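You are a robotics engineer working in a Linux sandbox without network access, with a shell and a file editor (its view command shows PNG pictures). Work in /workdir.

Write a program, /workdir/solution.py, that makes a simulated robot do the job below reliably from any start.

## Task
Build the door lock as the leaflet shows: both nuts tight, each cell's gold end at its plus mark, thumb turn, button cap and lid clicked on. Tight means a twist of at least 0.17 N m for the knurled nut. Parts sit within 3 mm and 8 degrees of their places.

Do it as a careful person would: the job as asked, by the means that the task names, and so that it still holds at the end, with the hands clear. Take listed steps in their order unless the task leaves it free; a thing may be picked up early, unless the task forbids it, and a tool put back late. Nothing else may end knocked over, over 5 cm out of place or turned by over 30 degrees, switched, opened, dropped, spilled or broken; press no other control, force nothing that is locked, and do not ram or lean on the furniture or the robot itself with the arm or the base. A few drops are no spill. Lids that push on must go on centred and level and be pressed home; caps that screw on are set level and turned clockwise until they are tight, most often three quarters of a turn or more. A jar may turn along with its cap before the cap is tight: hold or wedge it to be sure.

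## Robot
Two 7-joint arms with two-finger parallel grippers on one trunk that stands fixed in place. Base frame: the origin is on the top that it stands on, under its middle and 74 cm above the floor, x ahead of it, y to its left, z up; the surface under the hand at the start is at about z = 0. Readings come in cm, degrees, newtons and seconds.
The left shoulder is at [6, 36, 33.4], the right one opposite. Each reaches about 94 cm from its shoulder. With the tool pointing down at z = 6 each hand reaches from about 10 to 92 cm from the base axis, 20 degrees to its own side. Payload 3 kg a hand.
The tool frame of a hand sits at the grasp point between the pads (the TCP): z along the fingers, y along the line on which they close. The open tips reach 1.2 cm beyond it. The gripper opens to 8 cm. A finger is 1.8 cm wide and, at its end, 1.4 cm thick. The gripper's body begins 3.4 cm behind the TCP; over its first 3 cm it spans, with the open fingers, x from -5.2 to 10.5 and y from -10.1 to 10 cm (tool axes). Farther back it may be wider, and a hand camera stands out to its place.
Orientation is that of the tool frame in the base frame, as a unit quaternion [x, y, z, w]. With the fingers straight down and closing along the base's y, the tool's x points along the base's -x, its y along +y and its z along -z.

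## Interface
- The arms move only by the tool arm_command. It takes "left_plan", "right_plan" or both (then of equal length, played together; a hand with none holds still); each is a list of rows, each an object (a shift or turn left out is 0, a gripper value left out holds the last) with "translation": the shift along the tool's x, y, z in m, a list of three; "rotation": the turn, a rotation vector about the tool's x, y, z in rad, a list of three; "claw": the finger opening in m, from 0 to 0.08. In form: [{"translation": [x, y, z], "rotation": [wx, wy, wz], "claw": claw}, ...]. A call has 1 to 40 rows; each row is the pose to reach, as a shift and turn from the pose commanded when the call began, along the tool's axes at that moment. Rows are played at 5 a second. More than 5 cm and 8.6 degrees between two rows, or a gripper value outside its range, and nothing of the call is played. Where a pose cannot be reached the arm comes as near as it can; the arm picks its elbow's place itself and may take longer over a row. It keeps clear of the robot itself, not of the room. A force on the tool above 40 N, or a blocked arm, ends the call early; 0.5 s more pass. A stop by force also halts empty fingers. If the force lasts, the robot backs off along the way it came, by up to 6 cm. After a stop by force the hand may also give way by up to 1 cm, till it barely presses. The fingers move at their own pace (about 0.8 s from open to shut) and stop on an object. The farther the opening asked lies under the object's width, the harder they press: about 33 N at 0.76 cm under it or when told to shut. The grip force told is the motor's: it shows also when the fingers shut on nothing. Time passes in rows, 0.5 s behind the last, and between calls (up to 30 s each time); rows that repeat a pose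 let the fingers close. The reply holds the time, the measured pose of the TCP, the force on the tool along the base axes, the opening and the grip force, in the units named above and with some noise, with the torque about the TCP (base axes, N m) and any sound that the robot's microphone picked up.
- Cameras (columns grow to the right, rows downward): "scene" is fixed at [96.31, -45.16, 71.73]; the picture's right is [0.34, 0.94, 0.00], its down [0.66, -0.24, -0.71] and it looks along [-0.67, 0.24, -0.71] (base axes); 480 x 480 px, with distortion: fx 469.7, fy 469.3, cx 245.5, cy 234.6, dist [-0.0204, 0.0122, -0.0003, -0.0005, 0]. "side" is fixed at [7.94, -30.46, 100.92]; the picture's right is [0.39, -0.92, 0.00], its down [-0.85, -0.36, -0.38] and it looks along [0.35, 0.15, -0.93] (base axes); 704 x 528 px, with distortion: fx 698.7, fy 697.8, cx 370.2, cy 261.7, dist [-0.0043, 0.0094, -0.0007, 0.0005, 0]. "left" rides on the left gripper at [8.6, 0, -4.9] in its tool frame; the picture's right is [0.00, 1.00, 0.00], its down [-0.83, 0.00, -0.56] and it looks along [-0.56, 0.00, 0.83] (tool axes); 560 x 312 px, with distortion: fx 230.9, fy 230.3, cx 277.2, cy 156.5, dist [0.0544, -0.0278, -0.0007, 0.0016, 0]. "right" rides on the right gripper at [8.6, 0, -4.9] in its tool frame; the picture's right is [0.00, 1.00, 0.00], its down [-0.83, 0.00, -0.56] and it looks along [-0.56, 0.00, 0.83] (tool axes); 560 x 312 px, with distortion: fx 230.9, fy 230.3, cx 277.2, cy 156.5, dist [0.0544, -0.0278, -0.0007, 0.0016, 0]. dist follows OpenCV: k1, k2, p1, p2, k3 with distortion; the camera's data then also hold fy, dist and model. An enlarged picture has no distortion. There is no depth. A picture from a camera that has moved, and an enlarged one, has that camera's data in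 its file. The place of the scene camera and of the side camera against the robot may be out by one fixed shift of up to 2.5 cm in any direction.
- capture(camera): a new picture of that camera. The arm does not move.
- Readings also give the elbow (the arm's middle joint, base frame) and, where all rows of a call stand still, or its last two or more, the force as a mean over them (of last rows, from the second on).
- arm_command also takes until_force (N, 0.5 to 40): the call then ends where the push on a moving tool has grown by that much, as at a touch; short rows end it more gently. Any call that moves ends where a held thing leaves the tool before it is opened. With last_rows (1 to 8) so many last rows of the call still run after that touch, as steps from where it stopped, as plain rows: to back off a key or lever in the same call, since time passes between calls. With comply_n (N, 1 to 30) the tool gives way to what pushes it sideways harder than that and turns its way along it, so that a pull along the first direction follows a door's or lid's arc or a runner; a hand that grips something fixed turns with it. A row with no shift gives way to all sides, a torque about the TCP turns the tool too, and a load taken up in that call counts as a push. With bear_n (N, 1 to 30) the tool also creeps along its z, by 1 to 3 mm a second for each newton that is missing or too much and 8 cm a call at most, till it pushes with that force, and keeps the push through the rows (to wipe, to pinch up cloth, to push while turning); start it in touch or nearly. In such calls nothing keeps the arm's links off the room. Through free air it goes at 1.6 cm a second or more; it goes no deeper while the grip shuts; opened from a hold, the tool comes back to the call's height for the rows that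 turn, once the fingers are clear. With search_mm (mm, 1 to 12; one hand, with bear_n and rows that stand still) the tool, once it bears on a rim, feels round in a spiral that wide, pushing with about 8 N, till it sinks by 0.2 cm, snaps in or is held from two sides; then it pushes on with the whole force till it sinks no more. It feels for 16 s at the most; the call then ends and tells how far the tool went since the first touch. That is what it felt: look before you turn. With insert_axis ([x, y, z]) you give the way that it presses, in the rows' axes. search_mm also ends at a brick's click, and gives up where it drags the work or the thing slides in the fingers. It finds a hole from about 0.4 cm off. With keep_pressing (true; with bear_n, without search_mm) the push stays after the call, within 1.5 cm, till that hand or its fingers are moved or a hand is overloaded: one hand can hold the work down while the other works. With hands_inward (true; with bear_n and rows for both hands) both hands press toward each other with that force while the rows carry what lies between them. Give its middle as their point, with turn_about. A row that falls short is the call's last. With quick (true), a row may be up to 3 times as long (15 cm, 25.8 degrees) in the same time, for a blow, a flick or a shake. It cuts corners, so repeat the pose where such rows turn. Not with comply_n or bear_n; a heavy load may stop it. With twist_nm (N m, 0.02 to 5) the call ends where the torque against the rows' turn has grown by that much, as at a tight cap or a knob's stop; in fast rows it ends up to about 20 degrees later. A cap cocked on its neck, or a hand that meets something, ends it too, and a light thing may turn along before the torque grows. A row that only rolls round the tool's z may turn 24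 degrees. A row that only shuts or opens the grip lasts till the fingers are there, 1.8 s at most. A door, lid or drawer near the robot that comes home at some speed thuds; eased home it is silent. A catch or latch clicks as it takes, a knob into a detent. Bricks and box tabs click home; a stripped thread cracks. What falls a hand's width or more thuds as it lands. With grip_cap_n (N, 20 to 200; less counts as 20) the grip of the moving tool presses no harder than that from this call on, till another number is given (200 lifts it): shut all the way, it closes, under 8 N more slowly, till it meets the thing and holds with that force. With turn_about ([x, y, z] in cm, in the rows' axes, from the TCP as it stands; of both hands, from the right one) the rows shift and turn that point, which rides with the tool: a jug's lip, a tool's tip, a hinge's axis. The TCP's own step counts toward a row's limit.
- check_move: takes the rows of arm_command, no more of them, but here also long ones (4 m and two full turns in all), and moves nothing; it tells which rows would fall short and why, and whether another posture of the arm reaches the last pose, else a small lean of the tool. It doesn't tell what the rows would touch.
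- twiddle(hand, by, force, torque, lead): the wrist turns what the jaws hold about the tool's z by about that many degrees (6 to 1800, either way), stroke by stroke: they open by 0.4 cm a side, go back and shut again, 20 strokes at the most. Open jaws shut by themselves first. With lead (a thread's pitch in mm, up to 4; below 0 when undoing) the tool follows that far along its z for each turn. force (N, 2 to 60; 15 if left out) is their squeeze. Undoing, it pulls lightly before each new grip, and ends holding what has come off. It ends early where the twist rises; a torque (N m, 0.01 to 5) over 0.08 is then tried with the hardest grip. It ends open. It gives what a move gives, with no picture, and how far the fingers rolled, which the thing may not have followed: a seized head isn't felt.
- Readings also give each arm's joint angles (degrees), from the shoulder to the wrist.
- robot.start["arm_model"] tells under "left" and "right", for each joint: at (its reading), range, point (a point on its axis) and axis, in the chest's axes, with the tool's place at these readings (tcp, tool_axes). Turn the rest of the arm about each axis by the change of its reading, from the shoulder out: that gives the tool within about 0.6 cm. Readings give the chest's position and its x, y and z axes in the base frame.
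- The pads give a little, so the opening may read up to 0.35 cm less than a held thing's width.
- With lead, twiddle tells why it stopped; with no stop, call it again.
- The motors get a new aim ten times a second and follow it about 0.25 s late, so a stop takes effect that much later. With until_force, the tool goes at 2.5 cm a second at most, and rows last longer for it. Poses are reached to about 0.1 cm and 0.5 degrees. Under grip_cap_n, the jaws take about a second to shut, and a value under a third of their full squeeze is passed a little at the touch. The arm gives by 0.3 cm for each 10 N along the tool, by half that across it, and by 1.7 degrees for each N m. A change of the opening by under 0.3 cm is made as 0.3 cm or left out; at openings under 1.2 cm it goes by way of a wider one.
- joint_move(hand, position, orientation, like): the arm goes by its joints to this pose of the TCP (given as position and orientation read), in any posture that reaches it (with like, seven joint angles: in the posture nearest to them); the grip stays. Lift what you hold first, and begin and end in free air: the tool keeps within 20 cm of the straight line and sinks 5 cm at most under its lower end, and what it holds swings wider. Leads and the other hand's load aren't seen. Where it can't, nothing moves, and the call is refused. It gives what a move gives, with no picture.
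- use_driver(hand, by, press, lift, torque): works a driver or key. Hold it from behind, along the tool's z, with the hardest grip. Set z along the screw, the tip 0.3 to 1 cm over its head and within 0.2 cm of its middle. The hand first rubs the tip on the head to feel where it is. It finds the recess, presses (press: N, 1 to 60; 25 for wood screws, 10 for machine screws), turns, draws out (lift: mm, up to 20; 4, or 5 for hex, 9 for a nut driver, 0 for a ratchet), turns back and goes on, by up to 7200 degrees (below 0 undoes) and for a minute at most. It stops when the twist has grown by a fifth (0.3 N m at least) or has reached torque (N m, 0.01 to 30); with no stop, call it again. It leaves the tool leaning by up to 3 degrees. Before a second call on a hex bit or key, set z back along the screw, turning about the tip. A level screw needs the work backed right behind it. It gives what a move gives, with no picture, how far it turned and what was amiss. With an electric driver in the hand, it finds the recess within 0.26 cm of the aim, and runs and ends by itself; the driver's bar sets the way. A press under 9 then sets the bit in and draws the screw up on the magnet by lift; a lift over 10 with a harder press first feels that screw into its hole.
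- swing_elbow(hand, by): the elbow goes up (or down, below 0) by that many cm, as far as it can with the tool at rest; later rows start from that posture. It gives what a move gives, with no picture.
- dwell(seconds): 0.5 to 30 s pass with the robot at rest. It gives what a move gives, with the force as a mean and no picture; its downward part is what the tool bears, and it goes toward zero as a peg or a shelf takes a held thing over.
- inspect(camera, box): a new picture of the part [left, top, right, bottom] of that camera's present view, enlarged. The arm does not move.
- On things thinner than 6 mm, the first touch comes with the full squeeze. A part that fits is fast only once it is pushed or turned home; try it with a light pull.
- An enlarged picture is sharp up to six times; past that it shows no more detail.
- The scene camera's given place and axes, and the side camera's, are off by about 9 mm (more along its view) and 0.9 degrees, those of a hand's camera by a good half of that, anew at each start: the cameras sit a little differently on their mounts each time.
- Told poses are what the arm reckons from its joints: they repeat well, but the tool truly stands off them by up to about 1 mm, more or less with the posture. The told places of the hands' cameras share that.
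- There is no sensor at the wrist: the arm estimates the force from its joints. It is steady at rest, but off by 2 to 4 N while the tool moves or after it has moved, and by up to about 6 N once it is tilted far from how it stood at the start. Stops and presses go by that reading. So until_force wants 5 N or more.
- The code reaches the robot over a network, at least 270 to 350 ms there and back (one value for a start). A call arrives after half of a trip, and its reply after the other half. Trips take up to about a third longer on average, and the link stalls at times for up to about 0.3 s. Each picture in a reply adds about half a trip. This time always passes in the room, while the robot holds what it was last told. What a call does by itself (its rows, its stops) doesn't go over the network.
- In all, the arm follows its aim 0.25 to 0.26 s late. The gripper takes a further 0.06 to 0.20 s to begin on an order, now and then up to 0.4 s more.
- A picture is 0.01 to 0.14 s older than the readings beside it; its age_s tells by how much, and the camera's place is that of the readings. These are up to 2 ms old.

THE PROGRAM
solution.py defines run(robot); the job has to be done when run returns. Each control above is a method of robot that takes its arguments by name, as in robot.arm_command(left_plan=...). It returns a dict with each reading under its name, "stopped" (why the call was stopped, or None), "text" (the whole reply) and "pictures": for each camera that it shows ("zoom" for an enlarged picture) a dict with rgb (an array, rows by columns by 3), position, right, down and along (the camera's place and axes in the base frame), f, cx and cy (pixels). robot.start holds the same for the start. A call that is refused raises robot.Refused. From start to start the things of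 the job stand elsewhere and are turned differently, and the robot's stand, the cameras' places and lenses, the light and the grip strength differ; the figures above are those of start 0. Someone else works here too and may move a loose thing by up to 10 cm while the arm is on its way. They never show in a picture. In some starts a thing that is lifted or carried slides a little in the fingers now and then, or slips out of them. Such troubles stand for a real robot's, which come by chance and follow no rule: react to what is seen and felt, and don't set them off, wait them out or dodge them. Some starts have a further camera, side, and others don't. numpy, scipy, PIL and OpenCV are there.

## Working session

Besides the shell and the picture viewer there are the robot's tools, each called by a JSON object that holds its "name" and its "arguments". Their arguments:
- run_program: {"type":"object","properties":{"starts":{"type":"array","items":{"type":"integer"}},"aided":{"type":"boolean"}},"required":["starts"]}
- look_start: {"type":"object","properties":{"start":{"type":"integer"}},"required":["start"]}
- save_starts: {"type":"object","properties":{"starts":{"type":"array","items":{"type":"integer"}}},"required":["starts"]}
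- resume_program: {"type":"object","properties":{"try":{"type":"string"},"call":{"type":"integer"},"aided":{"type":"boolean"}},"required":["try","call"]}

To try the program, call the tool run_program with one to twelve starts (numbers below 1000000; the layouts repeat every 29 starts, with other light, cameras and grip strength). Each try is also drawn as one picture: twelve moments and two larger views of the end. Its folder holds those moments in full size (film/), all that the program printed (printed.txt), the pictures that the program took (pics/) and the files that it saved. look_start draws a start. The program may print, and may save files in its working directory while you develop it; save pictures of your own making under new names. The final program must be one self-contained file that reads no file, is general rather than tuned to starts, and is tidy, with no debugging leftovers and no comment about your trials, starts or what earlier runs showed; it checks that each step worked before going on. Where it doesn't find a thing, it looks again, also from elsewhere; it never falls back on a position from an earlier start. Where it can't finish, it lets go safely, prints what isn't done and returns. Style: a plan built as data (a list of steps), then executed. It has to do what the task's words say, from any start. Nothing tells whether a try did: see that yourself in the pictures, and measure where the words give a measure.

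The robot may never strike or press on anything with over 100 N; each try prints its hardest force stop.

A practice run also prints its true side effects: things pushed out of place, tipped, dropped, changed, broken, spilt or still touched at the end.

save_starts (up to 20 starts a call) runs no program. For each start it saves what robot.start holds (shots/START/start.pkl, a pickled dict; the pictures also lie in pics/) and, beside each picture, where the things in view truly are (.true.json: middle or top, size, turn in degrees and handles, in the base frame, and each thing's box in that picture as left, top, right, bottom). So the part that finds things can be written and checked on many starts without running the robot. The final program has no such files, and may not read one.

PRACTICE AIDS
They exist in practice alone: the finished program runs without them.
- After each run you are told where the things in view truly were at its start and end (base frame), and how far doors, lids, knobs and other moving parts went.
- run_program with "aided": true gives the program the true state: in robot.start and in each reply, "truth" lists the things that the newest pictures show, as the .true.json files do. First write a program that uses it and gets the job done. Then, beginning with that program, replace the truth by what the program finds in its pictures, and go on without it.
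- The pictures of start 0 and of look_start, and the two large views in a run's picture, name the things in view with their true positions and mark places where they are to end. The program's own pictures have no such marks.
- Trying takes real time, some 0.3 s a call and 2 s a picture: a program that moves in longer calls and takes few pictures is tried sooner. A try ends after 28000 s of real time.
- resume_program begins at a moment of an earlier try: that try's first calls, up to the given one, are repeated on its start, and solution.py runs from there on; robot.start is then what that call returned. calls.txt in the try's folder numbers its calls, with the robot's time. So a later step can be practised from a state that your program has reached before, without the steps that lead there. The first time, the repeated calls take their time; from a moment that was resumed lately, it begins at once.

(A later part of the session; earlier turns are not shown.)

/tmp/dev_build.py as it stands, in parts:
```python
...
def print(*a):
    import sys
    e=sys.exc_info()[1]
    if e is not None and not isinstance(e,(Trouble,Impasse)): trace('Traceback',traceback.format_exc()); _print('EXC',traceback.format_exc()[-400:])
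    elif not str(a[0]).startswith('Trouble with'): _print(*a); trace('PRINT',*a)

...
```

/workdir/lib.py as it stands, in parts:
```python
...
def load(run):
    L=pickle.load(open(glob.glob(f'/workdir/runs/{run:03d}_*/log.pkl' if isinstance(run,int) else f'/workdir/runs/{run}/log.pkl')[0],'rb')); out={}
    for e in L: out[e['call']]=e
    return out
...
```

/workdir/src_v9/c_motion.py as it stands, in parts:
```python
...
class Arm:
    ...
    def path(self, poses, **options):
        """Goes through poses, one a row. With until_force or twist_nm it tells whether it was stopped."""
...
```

```bash
cd /workdir && cat src/g_carry.py; cat final.py smoke.py
```

```text
# ---------------------------------------------------------------- choosing hand, grip and posture

@dataclass
class Reach:
    """How a hand comes down to a part that stands, or is to stand, at `part`, and how far it can roll there."""
    cost: float
    part: np.ndarray
    above: np.ndarray = None
    opening: float = 0.0
    roll: float = 0.0


@dataclass(eq=False)
class Carry:
    """One way to take a thing up and set it down. `hold` is the tool's pose in the thing's frame.

    A hand that cannot come right over the thing comes down `side` off it, and a closing finger sweeps the thing in.
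    With a `push`, the shut fingertips only shove the thing by that much.
    """
    cost: float
    hand: str
    thing: Thing
    hold: np.ndarray
    width: float
    take: Reach
    side: float = 0.0
    put: Reach = None
    push: np.ndarray = None
    direct: bool = False
    fast: bool = False
    rounds: int = 0
    clicks: int = 0
    turned: float = 0.0


def raised(T, height):
    """The tool drawn back to this height, along its own axis unless that is too flat."""
    back = -T[:3, 2]
    way = np.r_[back[:2] / max(back[2], norm(back[:2])), 1]
    return shift(*way * (height - T[2, 3])) @ T


def lowest(tool, boxes):
    return tool[2, 3] + np.minimum(boxes[:, 0] * tool[2, :3], boxes[:, 1] * tool[2, :3]).sum(1).min()


def hand_gap(tool, boxes, points):
    """The least gap between the hand's boxes and the points or the table."""
    local = apply(inv(tool), points)
    local = local[(np.abs(local) < 13).all(1)]
    out = np.maximum(boxes[:, None, 0] - local, local - boxes[:, None, 1])
    return min((norm(out.clip(0)) + out.max(-1).clip(None, 0)).min(initial=9), 3 * lowest(tool, boxes))


def holding(grip, yaw, lean=0.0, back=0.0):
    """The tool's pose in the frame of a thing on the table: leant, set back, and raised till the tips clear the table."""
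    tool = pose(grip.centre, yaw) @ shift(back) @ POINTING_DOWN @ turn(y=lean) @ shift(z=grip.depth - TIP)
    return shift(z=max(0, 0.22 - lowest(tool, hand_boxes(grip.width + 1.8)[3:]))) @ tool


@cache
def holds(kind, grip, lean, back):
    """The tool's poses for a grip and slant in which the pads still meet the full width, and the hand meets nothing else."""
    def span(tool):
        x, y, z = apply(inv(tool), kind.skin).T
        between_pads = y[(np.abs(x) < 0.8) & (z < TIP - 0.2)]
        return np.ptp(between_pads) if len(between_pads) else 0

    found = []
    for yaw in (yaw for yaw in grip.yaws if yaw < kind.period):
        tools = (shift(z=up) @ holding(grip, yaw, lean, back) for up in np.arange(0, 0.8, 0.1))
        tool = next((tool for tool in tools if hand_gap(tool, hand_boxes(grip.width + 0.7), kind.skin) > 0.1), None)
        if tool is not None and span(tool) > max(span(holding(grip, yaw)) - 0.05, grip.width - 0.4):
            found.append(tool)
    return found


# Ways to come at a thing, the plainest first: lean, set back, and the share of the spare opening that is swept.
SLANTS = ((0, 0, 0), (15, 0, 0), (0, 0.45, 0), (15, 0.45, 0), (25, 0, 0), (25, 0.6, 0), (35, 0, 0), (35, 0.5, 0), (25, 1.2, 0),
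          (45, 0, 0), (45, 0.5, 0), (0, 0, 1), (15, 0, 1), (25, 0, 1), (53, 0, 0), (53, 0.5, 0), (35, 0, 1), (45, 0, 1))
TIPPING_SLANTS = ((0, 0, 0), *((lean, back * np.sign(lean), 0) for lean in (-32, -24, -15, 15, 30, 40) for back in (0, -0.4)))


def either_way(lean, back, sweep):
    return sorted({(way * lean, way * back, side) for way in (1, -1) for side in (sweep, -sweep)})


def best_by_hand(carries, count):
    """So many of the best Carries of each hand, the best first."""
    ranked = sorted(carries, key=lambda carry: carry.cost)
    return [carry for k, carry in enumerate(ranked) if sum(other.hand == carry.hand for other in ranked[:k]) < count]


def tipped(kind, hold, width):
    """The cost of the best pose over the origin in which to let a fallen thing go so that it comes upright, and that pose."""
    options = []
    for lean in range(-32, 65, 4):
        tool = tool_at((0, 0, 0), 0, lean)
        at = tool @ inv(hold)
        bottom = apply(at, kind.points)[:, 2].min()
        height = max(-bottom, 0.3 - lowest(tool, hand_boxes(width + 1)))
        weight = apply(at, kind.middle)[2] + height
        fall = 4 * (bottom + height) + 2 * weight + 4 * max(0, weight - 1.7)
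        options.append((tilt_of(at @ kind.rest) / 3 + fall + abs(lean) / 20, shift(*-at[:2, 3], height) @ at))
    return min(options, key=lambda option: option[0])


@cache
def tipping_ways(kind):
    """The grips and slants that let a fallen kind be tipped about as well as can be, and the cost that they keep under."""
    costs = [(tipped(kind, hold, grip.width)[0], grip, slant)
             for grip, slant in itertools.product(kind.grips, TIPPING_SLANTS) for hold in holds(kind, grip, *slant[:2])]
    limit = max(14, 2 + min((cost for cost, *_ in costs), default=0))
    return list(dict.fromkeys((grip, slant) for cost, grip, slant in costs if cost < limit)), limit


class Planner:
    """Finds Carries. `failed` holds the hands and tool poses that have not worked, each with a cost for trying it again."""

    def __init__(self, room, bench):
        self.room, self.bench = room, bench
        self.failed = []

    def shun(self, carry, cost):
        """Makes later plans differ from one that did not work."""
        self.failed.append((carry.hand, carry.take.part @ carry.hold @ shift(y=carry.side), cost))
        if carry.put:
            self.failed.append((carry.hand, carry.put.part @ carry.hold, 4))

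    def reluctance(self, hand, tool):
        return sum(cost for other, T, cost in self.failed
                   if other == hand and norm(untwist(inv(T) @ tool) * [8, 8, 8, 1, 1, 1]) < 25)

    def descent(self, hand, tool, height):
        """The cost of the best way straight down to a tool pose, and the postures at its start and end."""
        best = np.inf, None, None
        if len(self.room.choices(hand, tool)[0]):
            choices, costs = self.room.choices(hand, raised(tool, height))
            for q, cost in zip(choices[:18:3], costs[:18:3]):
                if cost < best[0] - 1:
                    way = follow(hand, q, tool, 3)
                    best = min(best, (self.room.strain(hand, way).max(), q, way[-1]), key=lambda option: option[0])
        return best

    def free_roll(self, hand, q, tool, boxes, points):
        """How far the hand can roll on from a posture, in steps of ROUND."""
        angles = np.arange(0, 151, ROUND)
        strains = self.room.strain(hand, q + np.outer(angles, np.eye(7)[6]))
        free = [strain < np.inf and hand_gap(tool @ turn(z=a), boxes, points) > 0.1 for a, strain in zip(angles, strains)]
        return ROUND * ((free + [False]).index(False) - 1)

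    def reach(self, hand, thing, at, hold, width, spares, sink=0.0, side=0.0):
        """The best Reach to a thing at a pose, among the turns in which the thing looks the same.

        A thing that is to `sink` on a thread needs room for the hand to roll, down to that depth.
        """
        points = self.bench.skin(at[:3, 3], 12 + abs(side), [thing])
        swept, hold = apply(hold @ shift(y=side) @ inv(hold), thing.kind.skin), hold @ shift(y=side)
        best = Reach(np.inf, at)
        for yaw in np.arange(0, 360, thing.kind.period if tilt_of(at) < 3 else 360):
            part = at @ pose(yaw=yaw)
            if side and cdist(apply(part, swept[::3]), points).min(initial=1) < 0.3:
                continue
            gaps = [hand_gap(part @ hold, hand_boxes(width + spare, width), points) for spare in spares]
            spare, gap = next(((s, g) for s, g in zip(spares, gaps) if g > 0.4), (spares[-1], gaps[-1]))
            crowding = 0.6 / gap + (spare < spares[0]) if gap > 0.03 else np.inf
            crowding += self.reluctance(hand, part @ hold)
            if crowding + 2 < best.cost:
                (cost, above, down), roll = self.descent(hand, part @ hold, thing.kind.lift + 2 * abs((part @ hold)[2, 0])), 0
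                if sink and cost + crowding < best.cost:
                    roll = self.free_roll(hand, down, shift(z=-sink) @ part @ hold, hand_boxes(width + spare), points)
                    cost += 500 / roll - 3 if roll > 40 else np.inf
                if cost + crowding < best.cost:
                    best = Reach(cost + crowding, part, above, width + spare, roll)
        return best

    def takes(self, thing, at, grips, slants, hands=HANDS):
        """Every way to take a thing up from a pose, as Carry with no place to go."""
        found = []
        for grip, (lean, back, sweep), hand in itertools.product(grips, slants, hands):
            side = sweep * (3.5 - grip.width / 2)
            for hold in holds(thing.kind, grip, lean, back):
                take = self.reach(hand, thing, at, hold, grip.width, (8 - grip.width,) if side else (1.8, 1.2, 0.7), side=side)
                if take.cost < np.inf:
                    extra = abs(lean) / 8 + 2 * abs(back) + abs(side) + 2 * (grip is not thing.kind.grips[0])
                    found.append(Carry(take.cost + extra, hand, thing, hold, grip.width, take, side))
        return sorted(found, key=lambda carry: carry.cost)

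    def deliver(self, takes, goal, sink=0.0):
        """The best of these ways to take a thing that also sets it down at the goal."""
        best = None
        for take in takes:
            if best is None or take.cost + 2 < best.cost:
                put = self.reach(take.hand, take.thing, goal, take.hold, take.width, (0.9, 0.5), sink)
                if take.cost + put.cost < (np.inf if best is None else best.cost):
                    best = replace(take, cost=take.cost + put.cost, put=put)
        return best

    def fitting(self, step, seat):
        """The hands, grips and slants with which a part can be brought to its seat; the hand leans only where it must."""
        thing = Thing(step.kind, seat)
        for leans in [(0,)] if step.finish else [(0,), (15, -15)]:
            ways = [(hand, grip, (lean, 0, 0)) for hand in HANDS for grip in thing.kind.grips for lean in leans if grip.fits
                    and any(self.reach(hand, thing, seat, hold, grip.width, (0.5,), step.sink).cost < np.inf
                            for hold in holds(thing.kind, grip, lean, 0))]
            if ways:
                return ways
        return []

    def direct(self, step, thing, at, seat, ways):
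        """A Carry from a pose straight to the seat."""
        takes = [take for hand, grip, slant in ways for take in self.takes(thing, at, [grip], [slant], [hand])]
        carry = self.deliver(sorted(takes, key=lambda carry: carry.cost), seat, step.sink)
        return carry and replace(carry, direct=True)

    def shut_in(self, step, earlier):
        """The loose parts for a step that no hand could take with ease once the earlier steps are done."""
        base = self.bench.first(BASE)
        grown = Planner(self.room, Bench([base, *(Thing(done.kind, base.at @ done.seat) for done in earlier)]))
        return [thing for thing in self.bench.loose(step.kind) if not thing.fallen
                and not any(grown.takes(thing, thing.at, thing.kind.grips, either_way(*slant)) for slant in SLANTS[:4])]

    def free_spots(self, thing, margin=2):
        """Clear places on the table near the base, the best for both hands first."""
        base = self.bench.first(BASE).at
        spots = apply(base, list(itertools.product(range(-42, 43, 3), range(-15, 19, 3), [0])))
        others = self.bench.skin(base[:3, 3], 70, [thing])
        clear = np.minimum(cdist(spots[:, :2], others[::3, :2]).min(1), spots[:, 0] - 18) - thing.kind.radius
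        awkward = sum(np.abs(norm((spots - s)[:, :2]) - 50) for s in SHOULDER.values()) / 6 - np.minimum(clear, 6)
        chosen = []
        for k in np.argsort(awkward):
            if clear[k] > margin and all(norm(spots[k] - spot) > 7 for spot in chosen):
                chosen.append(spots[k])
        return chosen

    def relay(self, thing, onward):
        """A Carry to a free place from which the thing can be taken further; `onward` gives a Carry from a pose, if any."""
        found, turned = [], yaw_of(self.bench.first(BASE).at)
        for slant in SLANTS:
            found += self.takes(thing, thing.at, thing.kind.grips, either_way(*slant))
            takes, best = best_by_hand(found, 4), None
            if takes and takes[0].cost > 11 + slant[0] / 5 and slant != SLANTS[-1]:
                continue
            for count, spot in enumerate(self.free_spots(thing)[:12] if takes else []):
                for there in (pose(spot, turned + yaw) for yaw in np.arange(0, thing.kind.period, 45)):
                    first = self.deliver(takes, there)
                    if first and (best is None or first.cost + 6 < best.cost):
                        second = onward(there)
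                        if second and (best is None or first.cost + second.take.cost < best.cost):
                            best = replace(first, cost=first.cost + second.take.cost)
                if best and best.cost < 16 + 3 * count:
                    break
            if best:
                return best
            found = [take for take in found if take not in takes]
        return None

    def tipping(self, thing, at):
        """The ways to take a fallen thing from a pose so that it can be tipped well, each with its pose for letting go."""
        ways, limit = tipping_ways(thing.kind)
        options = [(take, *tipped(thing.kind, take.hold, take.width))
                   for grip, slant in ways for take in self.takes(thing, at, [grip], [slant])]
        return [(take, over) for take, cost, over in sorted(options, key=lambda option: option[0].cost / 3 + option[1])
                if cost < limit]

    def righting(self, thing):
        """A Carry to a free place that turns a fallen thing as far toward upright as the table lets the hand lean."""
        spots = self.free_spots(thing, 5)[:8] or self.free_spots(thing)[:8]
        for take, over in self.tipping(thing, thing.at)[:12]:
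            carries = list(filter(None, (self.deliver([take], pose(spot, yaw) @ over)
                                         for spot in spots for yaw in range(0, 360, 45))))
            if carries:
                return min(carries, key=lambda carry: carry.cost)
        return None

    def clearing(self, thing):
        """A Carry that takes a thing from an awkward place to a free one, by any grip that holds it."""
        takes = []
        for slant in SLANTS:
            takes += self.takes(thing, thing.at, thing.kind.grips, either_way(*slant))
            if any(take.cost < 13 + slant[0] / 5 for take in takes) or slant == SLANTS[-1]:
                carry = next(filter(None, map(self.aside, best_by_hand(takes, 2))), None)
                if carry:
                    return carry
        return None

    def aside(self, carry):
        """The same Carry, to a free place on the table."""
        thing = carry.thing
        places = (pose(spot, yaw) for margin in (2, 0.5) for spot in self.free_spots(thing, margin)
                  for yaw in np.arange(0, thing.kind.period, 90))
        return next(filter(None, (self.deliver([carry], place) for place in places)), None)

    def pushes(self, thing, way):
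        """The pushes (cost, tool's pose, shift) with which the shut fingertips can move a thing at this angle to the base's x."""
        skin, boxes = apply(thing.at, thing.kind.skin), hand_boxes(0)
        solids = [*self.bench.solids(thing.xy, thing.kind.radius + 3, [thing]), *self.room.tall]
        points = self.bench.skin(thing.xy, thing.kind.radius + 14, [thing])
        ahead = pose((*thing.middle[:2], 0), yaw_of(self.bench.first(BASE).at) + way)
        forward, (x, y, z) = ahead[:3, 0], apply(inv(ahead), skin).T
        jam = sum(np.mean(depth_in(skin + distance * forward + [0, 0, 0.1], solids) > 0.1) for distance in (0.5, 1, 2))
        high = np.vstack([points, *(solid.skin(1) for solid in self.room.tall)])
        hemmed = np.max(high[:, 2] / 2 - norm((high - thing.middle - 3 * forward)[:, :2]), initial=-3)
        for across, lean, side, depth in itertools.product(range(0, 360, 90), (0, -27, 40), 0.8 * np.arange(-2, 3), (0.9, 0.45)):
            behind = x[(z > z.max() - depth) & (np.abs(y - side) < 1.2)].min(initial=9) - (1.6 if across % 180 else 1.1)
            tool = ahead @ tool_at((behind, side, max(z.max() - depth, 0.25 + abs(lean) / 65)), across, lean) @ shift(z=-TIP)
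            if behind < 0 and hand_gap(tool, boxes, skin) > 0:
                touches = (k for k in np.arange(0, 3.1, 0.5) if hand_gap(shift(*k * forward) @ tool, boxes, points) < 0.05)
                length = next(touches, 3.5) - 0.5
                if length > 0.8:
                    yield 60 * jam + 3 * (hemmed + 3 - length + abs(side) - depth) + abs(lean) / 8, tool, length * forward

    def nudging(self, thing):
        """A push with the shut fingertips that moves a thing which is hard to take toward free room."""
        best = None
        for cost, tool, push in sorted((option for way in range(0, 360, 30) for option in self.pushes(thing, way)),
                                       key=lambda option: option[0]):
            for hand in HANDS if best is None or cost + 3 < best.cost else ():
                strain, above, _ = self.descent(hand, tool, thing.kind.lift)
                take = Reach(strain + self.reluctance(hand, tool), thing.at, above)
                if cost + take.cost < (np.inf if best is None else best.cost):
                    best = Carry(cost + take.cost, hand, thing, inv(thing.at) @ tool, 0.0, take, push=push)
        return best

    def carries(self, step, things, early):
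        """The Carries, or None, that bring one of these things nearer to being fitted, the most direct first.

        A thing is not brought to its seat if it is too `early`.
        """
        seat = self.bench.first(BASE).at @ step.seat @ shift(z=step.stop)
        ways = self.fitting(step, seat)
        direct = (self.direct(step, thing, thing.at, seat, ways) for thing in things if not (early or thing.fallen))
        yield min(filter(None, direct), key=lambda carry: carry.cost, default=None)
        for thing in sorted(things, key=lambda thing: thing.fallen):
            if not thing.fallen:
                yield self.relay(thing, lambda there: self.direct(step, thing, there, seat, ways))
            elif not thing.perched:
                yield self.righting(thing)
                yield self.relay(thing, lambda there: next((take for take, _ in self.tipping(thing, there)), None))
            if thing.fallen:
                yield self.clearing(thing)

    def best(self, step, things, early=False):
        """The most direct Carry that has a fair chance, daring more where there is none; else a nudge or the least bad."""
        found = []
        for self.room.daring in (0.0, 0.8, 1.6) if things else ():
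            for carry in filter(None, self.carries(step, things, early)):
                if carry.take.cost < 25:
                    return carry
                found.append(carry)
        found += filter(None, (self.nudging(thing) for thing in things if not early))
        return min(found, key=lambda carry: carry.take.cost + 20 * (carry.push is not None), default=None)
"""final.py: solution.py = src without the tracing"""
import glob,re,ast,builtins,symtable
s=''.join(open(f).read() for f in sorted(glob.glob('/workdir/src/?_*.py')))
out=[]
for l in s.split('\n'):
    t=l.strip()
    if t.startswith(('trace(','LAST','carry = self.tried; carry and trace')): continue
    out.append(l)
s='\n'.join(out)
def sub(a,b,n=1):
    global s
    assert s.count(a)==n,(a,s.count(a)); s=s.replace(a,b)
sub('stopped = arm.line(','arm.line(',2)
sub('stopped = arm.path(','arm.path(')
sub('builder = B[0] = Builder','builder = Builder')
sub('for score, kind, at in sorted(starts','for _, kind, at in sorted(starts')
s=re.sub(r'\n{4,}','\n\n\n',s).rstrip()+'\n'
open('/workdir/solution.py','w').write(s)
tree=ast.parse(s)
assert not re.search(r'trace|LAST|truth|truly|open\(',s.replace('lies_open(','')), re.findall(r'.*(?:trace|LAST|truth|truly|open\().*',s)
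# unused names
import collections
words=collections.Counter(re.findall(r'[A-Za-z_]\w*',s))
for n in ast.walk(tree):
    if isinstance(n,(ast.FunctionDef,ast.ClassDef)) and words[n.name]<2 and not n.name.startswith('__'): print('unused def',n.name)
    if isinstance(n,(ast.Import,ast.ImportFrom)):
        for a in n.names:
            if words[(a.asname or a.name).split('.')[0]]<2: print('unused import',a.name)
    if isinstance(n,ast.Attribute) and isinstance(n.ctx,ast.Store) and words[n.attr]<2: print('unused attr',n.attr)
for n in tree.body:
    if isinstance(n,ast.Assign):
        for m in ast.walk(n):
            if isinstance(m,ast.Name) and isinstance(m.ctx,ast.Store) and words[m.id]<2: print('unused global',m.id)
for f in ast.walk(tree):
    if isinstance(f,ast.FunctionDef):
        st={m.id for m in ast.walk(f) if isinstance(m,ast.Name) and isinstance(m.ctx,ast.Store)}|{a.arg for a in f.args.args}
        ld={m.id for m in ast.walk(f) if isinstance(m,ast.Name) and isinstance(m.ctx,ast.Load)}
        for u in st-ld-{'_','self'}: print('unused local',f.name,u)
# undefined globals
top=symtable.symtable(s,'s','exec'); defined={x.get_name() for x in top.get_symbols() if x.is_assigned() or x.is_imported() or x.is_namespace()}|set(dir(builtins))
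def walk(t):
    for x in t.get_symbols():
        if x.is_global() and x.is_referenced() and x.get_name() not in defined: print('UNDEFINED',t.get_name(),x.get_name())
    for c in t.get_children(): walk(c)
walk(top)
print(len(s.split('\n')),'lines, longest',max(map(len,s.split('\n'))))
"""runs solution.py offline against a stub robot till its first calls"""
import pickle,runpy,os,tempfile,sys
class Stop(BaseException): pass
class R:
    class Refused(Exception): pass
    start=pickle.load(open('/workdir/shots/3/start.pkl','rb'))
    def __getattr__(s,n):
        def f(**k): sys.stdout.write(f'first call {n}\n'); sys.stdout.flush(); os._exit(0)
        return f
os.chdir(tempfile.mkdtemp()); runpy.run_path('/workdir/solution.py')['run'](R())
```

```bash
cd /workdir && ls runs | tail -14 && ls runs/058_start130 && cat runs/058_start130/printed.txt | cut -c1-200 | head -60; echo; cat where.py; cat near.py
```

```text
057_start86
057_start87
058_start124
058_start125
058_start126
058_start127
058_start128
058_start129
058_start130
058_start131
058_start132
058_start133
058_start134
058_start135
calls.txt
film
film.png
pics
printed.txt
solution.py
Trouble with the cell: the left arm was stopped on its way.
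Trouble with the cell: it does not lie as it did.
Trouble with the motor: the left hand was stopped.
Trouble with the motor: the left hand was stopped.
Trouble with the motor: it does not lie as it did.
Trouble with the motor: it does not lie as it did.
Trouble with the motor: it does not lie as it did.
Trouble with the motor: the left arm was stopped on its way.
Trouble with the motor: the right hand was stopped.
Trouble with the motor: it does not lie as it did.
Trouble with the motor: the left hand was stopped.
Trouble with the motor: it does not lie as it did.
Trouble with the motor: the hand met something.
Trouble with the motor: joint_move was refused: it found no way there; nothing moved.
Trouble with the motor: it does not lie as it did.
Trouble with the motor: the right arm was stopped on its way.
Stopped: the motor could not be fitted.
Not done: motor, large gear, small gear, cover, nut, nut, button cap, thumb turn, lid

"""where.py run first last: the hand camera's place at each picture, with the calls between"""
import sys,glob,json,os,numpy as np
run,a,b=sys.argv[1],int(sys.argv[2]),int(sys.argv[3]); last=None
for f in sorted(glob.glob(f'runs/{run}/pics/*.json'),key=lambda f:int(os.path.basename(f).split('_')[0])):
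    k=int(os.path.basename(f).split('_')[0]); j=json.load(open(f)); p=np.round(j['position']).astype(int).tolist()
    if a<=k<=b and p!=last: print(os.path.basename(f)[:-5].replace('_zoom','z'),p,end='; ')
    last=p
"""near.py run x y z first last count [width cm]: crops round a point from the run's own hand pictures"""
import sys,glob,json,os,cv2,numpy as np
run=sys.argv[1]; P=np.array(list(map(float,sys.argv[2:5]))); a,b,n=map(int,sys.argv[5:8]); W=float(sys.argv[8]) if len(sys.argv)>8 else 12
hits=[]
for f in sorted(glob.glob(f'runs/{run}/pics/*.json'),key=lambda f:int(os.path.basename(f).split('_')[0])):
    k=int(os.path.basename(f).split('_')[0])
    if not a<=k<=b: continue
    j=json.load(open(f)); d=P-np.array(j['position']); z=d@np.array(j['along'])
    if z<3: continue
    fx=j.get('f',j.get('fx')); u=j['cx']+fx*d@np.array(j['right'])/z; v=j['cy']+fx*d@np.array(j['down'])/z
    im=cv2.imread(f[:-5]+'.png'); h,w=im.shape[:2]
    if 0.1*w<u<0.9*w and 0.1*h<v<0.9*h and fx/z>18:
        s=400/(W*fx/z); M=np.array([[s,0,200-s*u],[0,s,200-s*v]]); c=cv2.warpAffine(im,M,(400,400),flags=cv2.INTER_CUBIC)
        cv2.putText(c,os.path.basename(f)[:-5],(4,16),0,.5,(0,0,255),1); hits.append(c)
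print(len(hits))
hits=[hits[i] for i in np.unique(np.linspace(0,len(hits)-1,n).round().astype(int))]
while len(hits)%4: hits.append(np.zeros((400,400,3),np.uint8))
cv2.imwrite('view/a.png',np.vstack([np.hstack(hits[i:i+4]) for i in range(0,len(hits),4)]))
```

```bash
cd /workdir && for r in runs/049_* runs/054_* runs/058_*; do echo "$r calls=$(wc -l < $r/calls.txt 2>/dev/null) troubles=$(grep -c Trouble $r/printed.txt 2>/dev/null) $(tail -1 $r/calls.txt 2>/dev/null | cut -c1-60)"; done
```

```text
runs/049_start100 calls=831 troubles=1 831 1570.7 s joint_move
runs/049_start101 calls=842 troubles=1 842 1645.0 s joint_move
runs/049_start102 calls=1665 troubles=22 1665 3460.1 s joint_move
runs/049_start104 calls=877 troubles=0 877 1775.1 s joint_move
runs/049_start105 calls=799 troubles=1 799 1561.3 s joint_move
runs/049_start106 calls=872 troubles=0 872 1700.2 s joint_move
runs/049_start107 calls=1008 troubles=4 1008 1996.5 s joint_move
runs/049_start108 calls=848 troubles=0 848 1700.0 s joint_move
runs/049_start109 calls=1102 troubles=6 1102 2164.6 s joint_move
runs/049_start110 calls=787 troubles=1 787 1522.8 s joint_move
runs/049_start111 calls=1176 troubles=6 1176 2285.1 s joint_move
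runs/054_start112 calls=901 troubles=2 901 1850.8 s joint_move
runs/054_start113 calls=943 troubles=2 943 1862.7 s joint_move
runs/054_start114 calls=862 troubles=1 862 1667.4 s joint_move
runs/054_start115 calls=960 troubles=1 960 1958.2 s joint_move
runs/054_start116 calls=802 troubles=2 802 1574.6 s joint_move
runs/054_start117 calls=967 troubles=3 967 1923.4 s joint_move
runs/054_start118 calls=1073 troubles=6 1073 2263.4 s joint_move
runs/054_start119 calls=1002 troubles=4 1002 1904.5 s joint_move
runs/054_start120 calls=823 troubles=0 823 1591.1 s joint_move
runs/054_start121 calls=751 troubles=1 751 1448.7 s joint_move
runs/054_start122 calls=966 troubles=2 966 1938.8 s joint_move
runs/054_start123 calls=868 troubles=1 868 1665.2 s joint_move
runs/058_start124 calls=838 troubles=3 838 1642.7 s joint_move
runs/058_start125 calls=1146 troubles=3 1146 2323.4 s joint_move
runs/058_start126 calls=951 troubles=0 951 1902.4 s joint_move
runs/058_start127 calls=912 troubles=0 912 1807.8 s joint_move
runs/058_start128 calls=988 troubles=5 988 1946.1 s joint_move
runs/058_start129 calls=1793 troubles=4 1793 3977.5 s joint_move
runs/058_start130 calls=1097 troubles=16 1097 2318.7 s joint_move
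runs/058_start131 calls=14272 troubles=27 14272 30538.1 s joint_move
runs/058_start132 calls=837 troubles=1 837 1671.7 s joint_move
runs/058_start133 calls=1168 troubles=3 1168 2575.6 s joint_move
runs/058_start134 calls=744 troubles=0 744 1483.7 s joint_move
runs/058_start135 calls=847 troubles=0 847 1725.2 s joint_move
```

```bash
cd /workdir && awk 'NR>=480' runs/058_start130/calls.txt | grep -v -E ' (inspect|capture)$' | awk '{ $2=""; $3=""; print }' | cut -c1-110 | awk '{k=$2" "$3" "$4" "$5; if (NF>2) print; }' | head -60; head -5 runs/058_start130/calls.txt; python where.py 058_start130 180 700 | cut -c1-5000
```

```text
1 4.2 s joint_move
2 6.8 s joint_move
3 9.1 s joint_move
4 9.5 s capture
5 14.3 s joint_move
181_right [27, 3, 16]; 185z [30, 4, 7]; 191z [51, -27, 16]; 204_left [50, -6, 18]; 207z [50, -6, 9]; 215z [34, -19, 10]; 231z [32, -21, 19]; 240_right [29, 3, 18]; 244z [29, 3, 9]; 250z [45, -19, 18]; 262_left [44, -8, 18]; 266z [44, -8, 9]; 275_left [40, -14, 31]; 283z [52, -25, 28]; 286z [52, -5, 28]; 289_left [25, -10, 27]; 296_left [46, -5, 18]; 299z [46, -5, 9]; 302_left [43, -12, 31]; 306_left [25, -10, 27]; 314_left [49, -24, 18]; 317z [49, -24, 9]; 327z [23, -8, 10]; 348z [24, -6, 19]; 355_right [47, -28, 17]; 359z [47, -27, 9]; 365z [41, -26, 10]; 372z [42, -26, 19]; 380_left [54, -30, 18]; 383z [54, -30, 9]; 390z [30, -30, 11]; 398z [30, -30, 19]; 402_left [23, -10, 16]; 405z [21, -8, 7]; 411z [62, -8, 16]; 419_left [46, -10, 18]; 422z [46, -11, 9]; 428z [24, -14, 11]; 436z [24, -14, 19]; 439_left [20, -29, 18]; 442z [20, -29, 9]; 452_left [27, -25, 31]; 459_left [29, -15, 27]; 469_left [26, -24, 24]; 472z [19, -28, 13]; 479z [45, -28, 15]; 485_left [32, -41, 31]; 490_left [37, -42, 21]; 493z [39, -44, 11]; 504_left [30, -39, 31]; 508_left [29,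 -14, 27]; 522_right [35, -46, 24]; 528_right [29, -17, 32]; 538_right [53, -24, 27]; 545_right [40, -52, 15]; 548z [37, -48, 5]; 559z [59, -48, 25]; 565_right [45, -47, 31]; 569_right [39, -49, 18]; 572z [39, -49, 9]; 580z [46, -22, 18]; 586_right [51, -15, 31]; 594_left [47, -22, 24]; 597z [53, -15, 14]; 602_left [29, -14, 27]; 612_left [47, -22, 24]; 615z [53, -15, 13]; 618_left [54, -18, 31]; 623z [54, -18, 33]; 626z [42, -6, 29]; 629z [63, -6, 29]; 637_right [46, -11, 18]; 639z [46, -10, 9]; 644z [46, -10, 18]; 650_right [51, -15, 31]; 654_right [29, -17, 32]; 664_right [53, -24, 27]; 673_left [47, -22, 24]; 676z [53, -16, 13]; 684z [45, -28, 15]; 690_left [32, -41, 31]; 696_left [25, -31, 16]; 699z [27, -32, 7]; 
```

View /workdir/runs/058_start130/film.png

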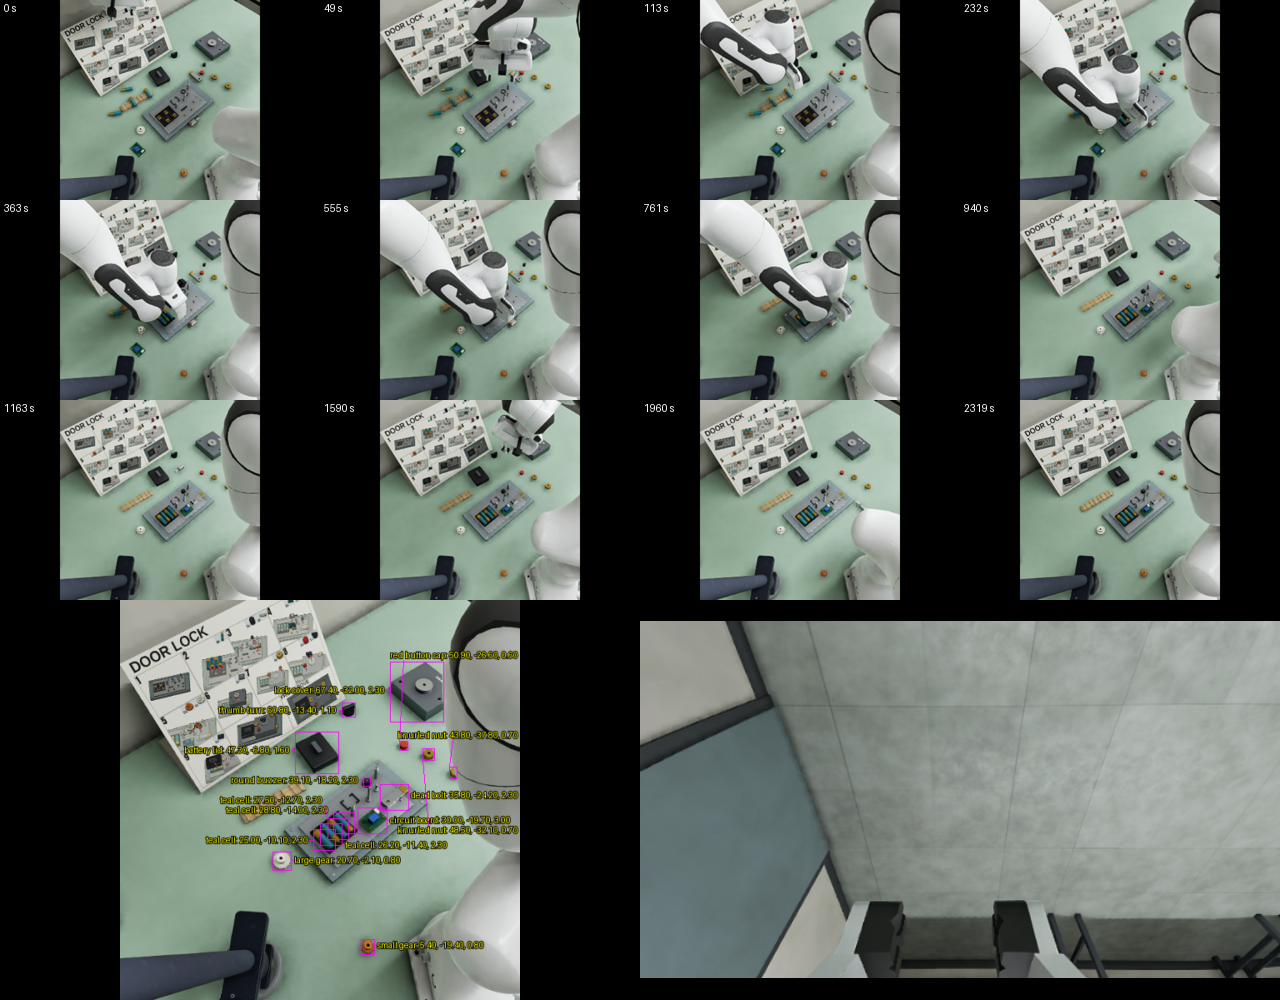

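```bash
cd /workdir && python where.py 058_start130 700 1100 | cut -c1-4000; echo; sed -n '439,520p' runs/058_start130/calls.txt | awk '{printf "%s:%s:%s ", $1,$2,$4}'; echo; grep -n "MOTOR" src/d_shapes.py | head -20
```

```text
708_left [31, -38, 31]; 712_left [29, -14, 27]; 724_left [29, -41, 21]; 727z [29, -41, 12]; 736z [44, -16, 21]; 743_left [54, -18, 31]; 751_right [70, -16, 18]; 754z [66, -16, 8]; 765_right [54, -15, 31]; 769_right [29, -17, 32]; 779_right [53, -24, 27]; 787_left [64, -8, 19]; 790z [62, -10, 10]; 797z [25, -1, 28]; 804_left [23, 17, 31]; 814_right [41, 13, 15]; 818_right [29, -17, 32]; 828_right [53, -24, 27]; 833_right [25, -1, 15]; 836z [25, 3, 5]; 846z [46, -61, 25]; 852_right [45, -47, 31]; 857_right [46, -36, 19]; 860z [46, -38, 10]; 870z [43, -49, 28]; 876_right [30, -36, 36]; 885_left [26, -32, 18]; 888z [26, -32, 9]; 897_left [30, -40, 31]; 901z [30, -40, 33]; 905z [42, -28, 29]; 911z [44, -50, 32]; 917z [23, -33, 26]; 920z [32, -20, 24]; 925z [31, -45, 24]; 929_left [29, -14, 27]; 945_left [30, -34, 31]; 949z [30, -34, 32]; 952z [42, -22, 29]; 956z [42, -43, 29]; 961z [25, -35, 26]; 964z [33, -23, 24]; 968z [33, -47, 24]; 972_left [39, -29, 18]; 977_left [29, -14, 27]; 987_left [28, -28, 18]; 990z [28, -28, 9]; 995_left [32, -36, 31]; 998z [32, -36, 33]; 1001z [44, -24, 29]; 1008z [45, -46, 32]; 1016z [25, -35, 26]; 1019z [33, -22, 24]; 1023z [33, -47, 24]; 1027_left [29, -14, 27]; 1044_left [32, -36, 31]; 1053_right [47, -47, 15]; 1056z [44, -44, 5]; 1063z [43, -31, 25]; 1069_right [32, -38, 36]; 1077_left [40, -34, 24]; 1080z [33, -40, 13]; 1090z [24, 3, 24]; 1097_left [23, 13, 31]; 

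439:880.5:inspect 440:887.3:arm_command 441:887.7:inspect 442:890.5:inspect 443:892.8:arm_command 444:894.5:arm_command 445:897.2:arm_command 446:898.3:arm_command 447:899.8:arm_command 448:903.5:joint_move 449:907.0:joint_move 450:909.3:joint_move 451:909.7:capture 452:911.1:inspect 453:917.5:joint_move 454:919.4:arm_command 455:919.8:capture 456:920.4:inspect 457:921.0:inspect 458:921.7:inspect 459:922.4:inspect 460:923.1:inspect 461:923.8:inspect 462:924.5:inspect 463:927.2:joint_move 464:929.9:joint_move 465:932.0:joint_move 466:934.9:joint_move 467:937.2:joint_move 468:939.7:arm_command 469:940.1:capture 470:940.7:inspect 471:944.7:joint_move 472:947.5:joint_move 473:948.9:arm_command 474:949.3:capture 475:949.9:inspect 476:950.6:inspect 477:951.2:inspect 478:951.9:inspect 479:952.5:inspect 480:953.2:inspect 481:953.9:inspect 482:959.2:joint_move 483:960.2:arm_command 484:960.6:capture 485:961.2:inspect 486:964.6:joint_move 487:967.2:joint_move 488:969.7:joint_move 489:971.7:joint_move 490:973.0:arm_command 491:973.4:capture 492:974.0:inspect 493:981.4:arm_command 494:981.7:inspect 495:985.1:inspect 496:987.4:arm_command 497:989.2:arm_command 498:991.9:arm_command 499:993.6:joint_move 500:995.8:joint_move 501:998.0:joint_move 502:1000.4:joint_move 503:1002.3:joint_move 504:1002.7:inspect 505:1010.9:arm_command 506:1013.3:arm_command 507:1014.6:arm_command 508:1017.5:arm_command 509:1020.3:joint_move 510:1020.7:capture 511:1022.3:inspect 512:1026.5:joint_move 513:1027.7:arm_command 514:1028.2:capture 515:1028.7:inspect 516:1034.9:arm_command 517:1035.3:inspect 518:1037.1:inspect 519:1039.4:arm_command 520:1041.1:arm_command 
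220:MOTOR = Kind('motor', [block((-1.4, 1.4), (-0.89, 0.89), (0, 1.7), 'steel', 0.28), patch((-1.19, -0.6), (-0.6, 0.6), 1.71, 'red'),
255:PARTS = {CELL: 4, BUZZER: 1, BOLT: 1, BOARD: 1, MOTOR: 1, LARGE_GEAR: 1, SMALL_GEAR: 1, COVER: 1, NUT: 2, CAP: 1, TURN: 1, LID: 1}
```

```bash
cd /workdir && cat > /tmp/m.py <<'E'
import sys,glob,json,os,cv2,numpy as np
run=sys.argv[1]; a,b=int(sys.argv[2]),int(sys.argv[3]); zmax=float(sys.argv[4])
fs=[]; last=None
for f in sorted(glob.glob(f'runs/{run}/pics/*.json'),key=lambda f:int(os.path.basename(f).split('_')[0])):
    k=int(os.path.basename(f).split('_')[0]); j=json.load(open(f)); p=np.round(j['position']).astype(int).tolist()
    if a<=k<=b and p[2]<zmax and 'zoom' in f and p!=last:
        im=cv2.imread(f[:-5]+'.png'); im=cv2.resize(im,(320,int(320*im.shape[0]/im.shape[1]))); c=np.zeros((180,320,3),np.uint8); c[:min(180,len(im))]=im[:180]
        cv2.putText(c,f'{k} {p}',(4,16),0,.5,(0,0,255),1); fs.append(c)
    last=p
print(len(fs))
while len(fs)%5: fs.append(np.zeros((180,320,3),np.uint8))
cv2.imwrite('view/a.png',np.vstack([np.hstack(fs[i:i+5]) for i in range(0,len(fs),5)]))
E
python /tmp/m.py 058_start130 439 1100 26
```

```text
34
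```

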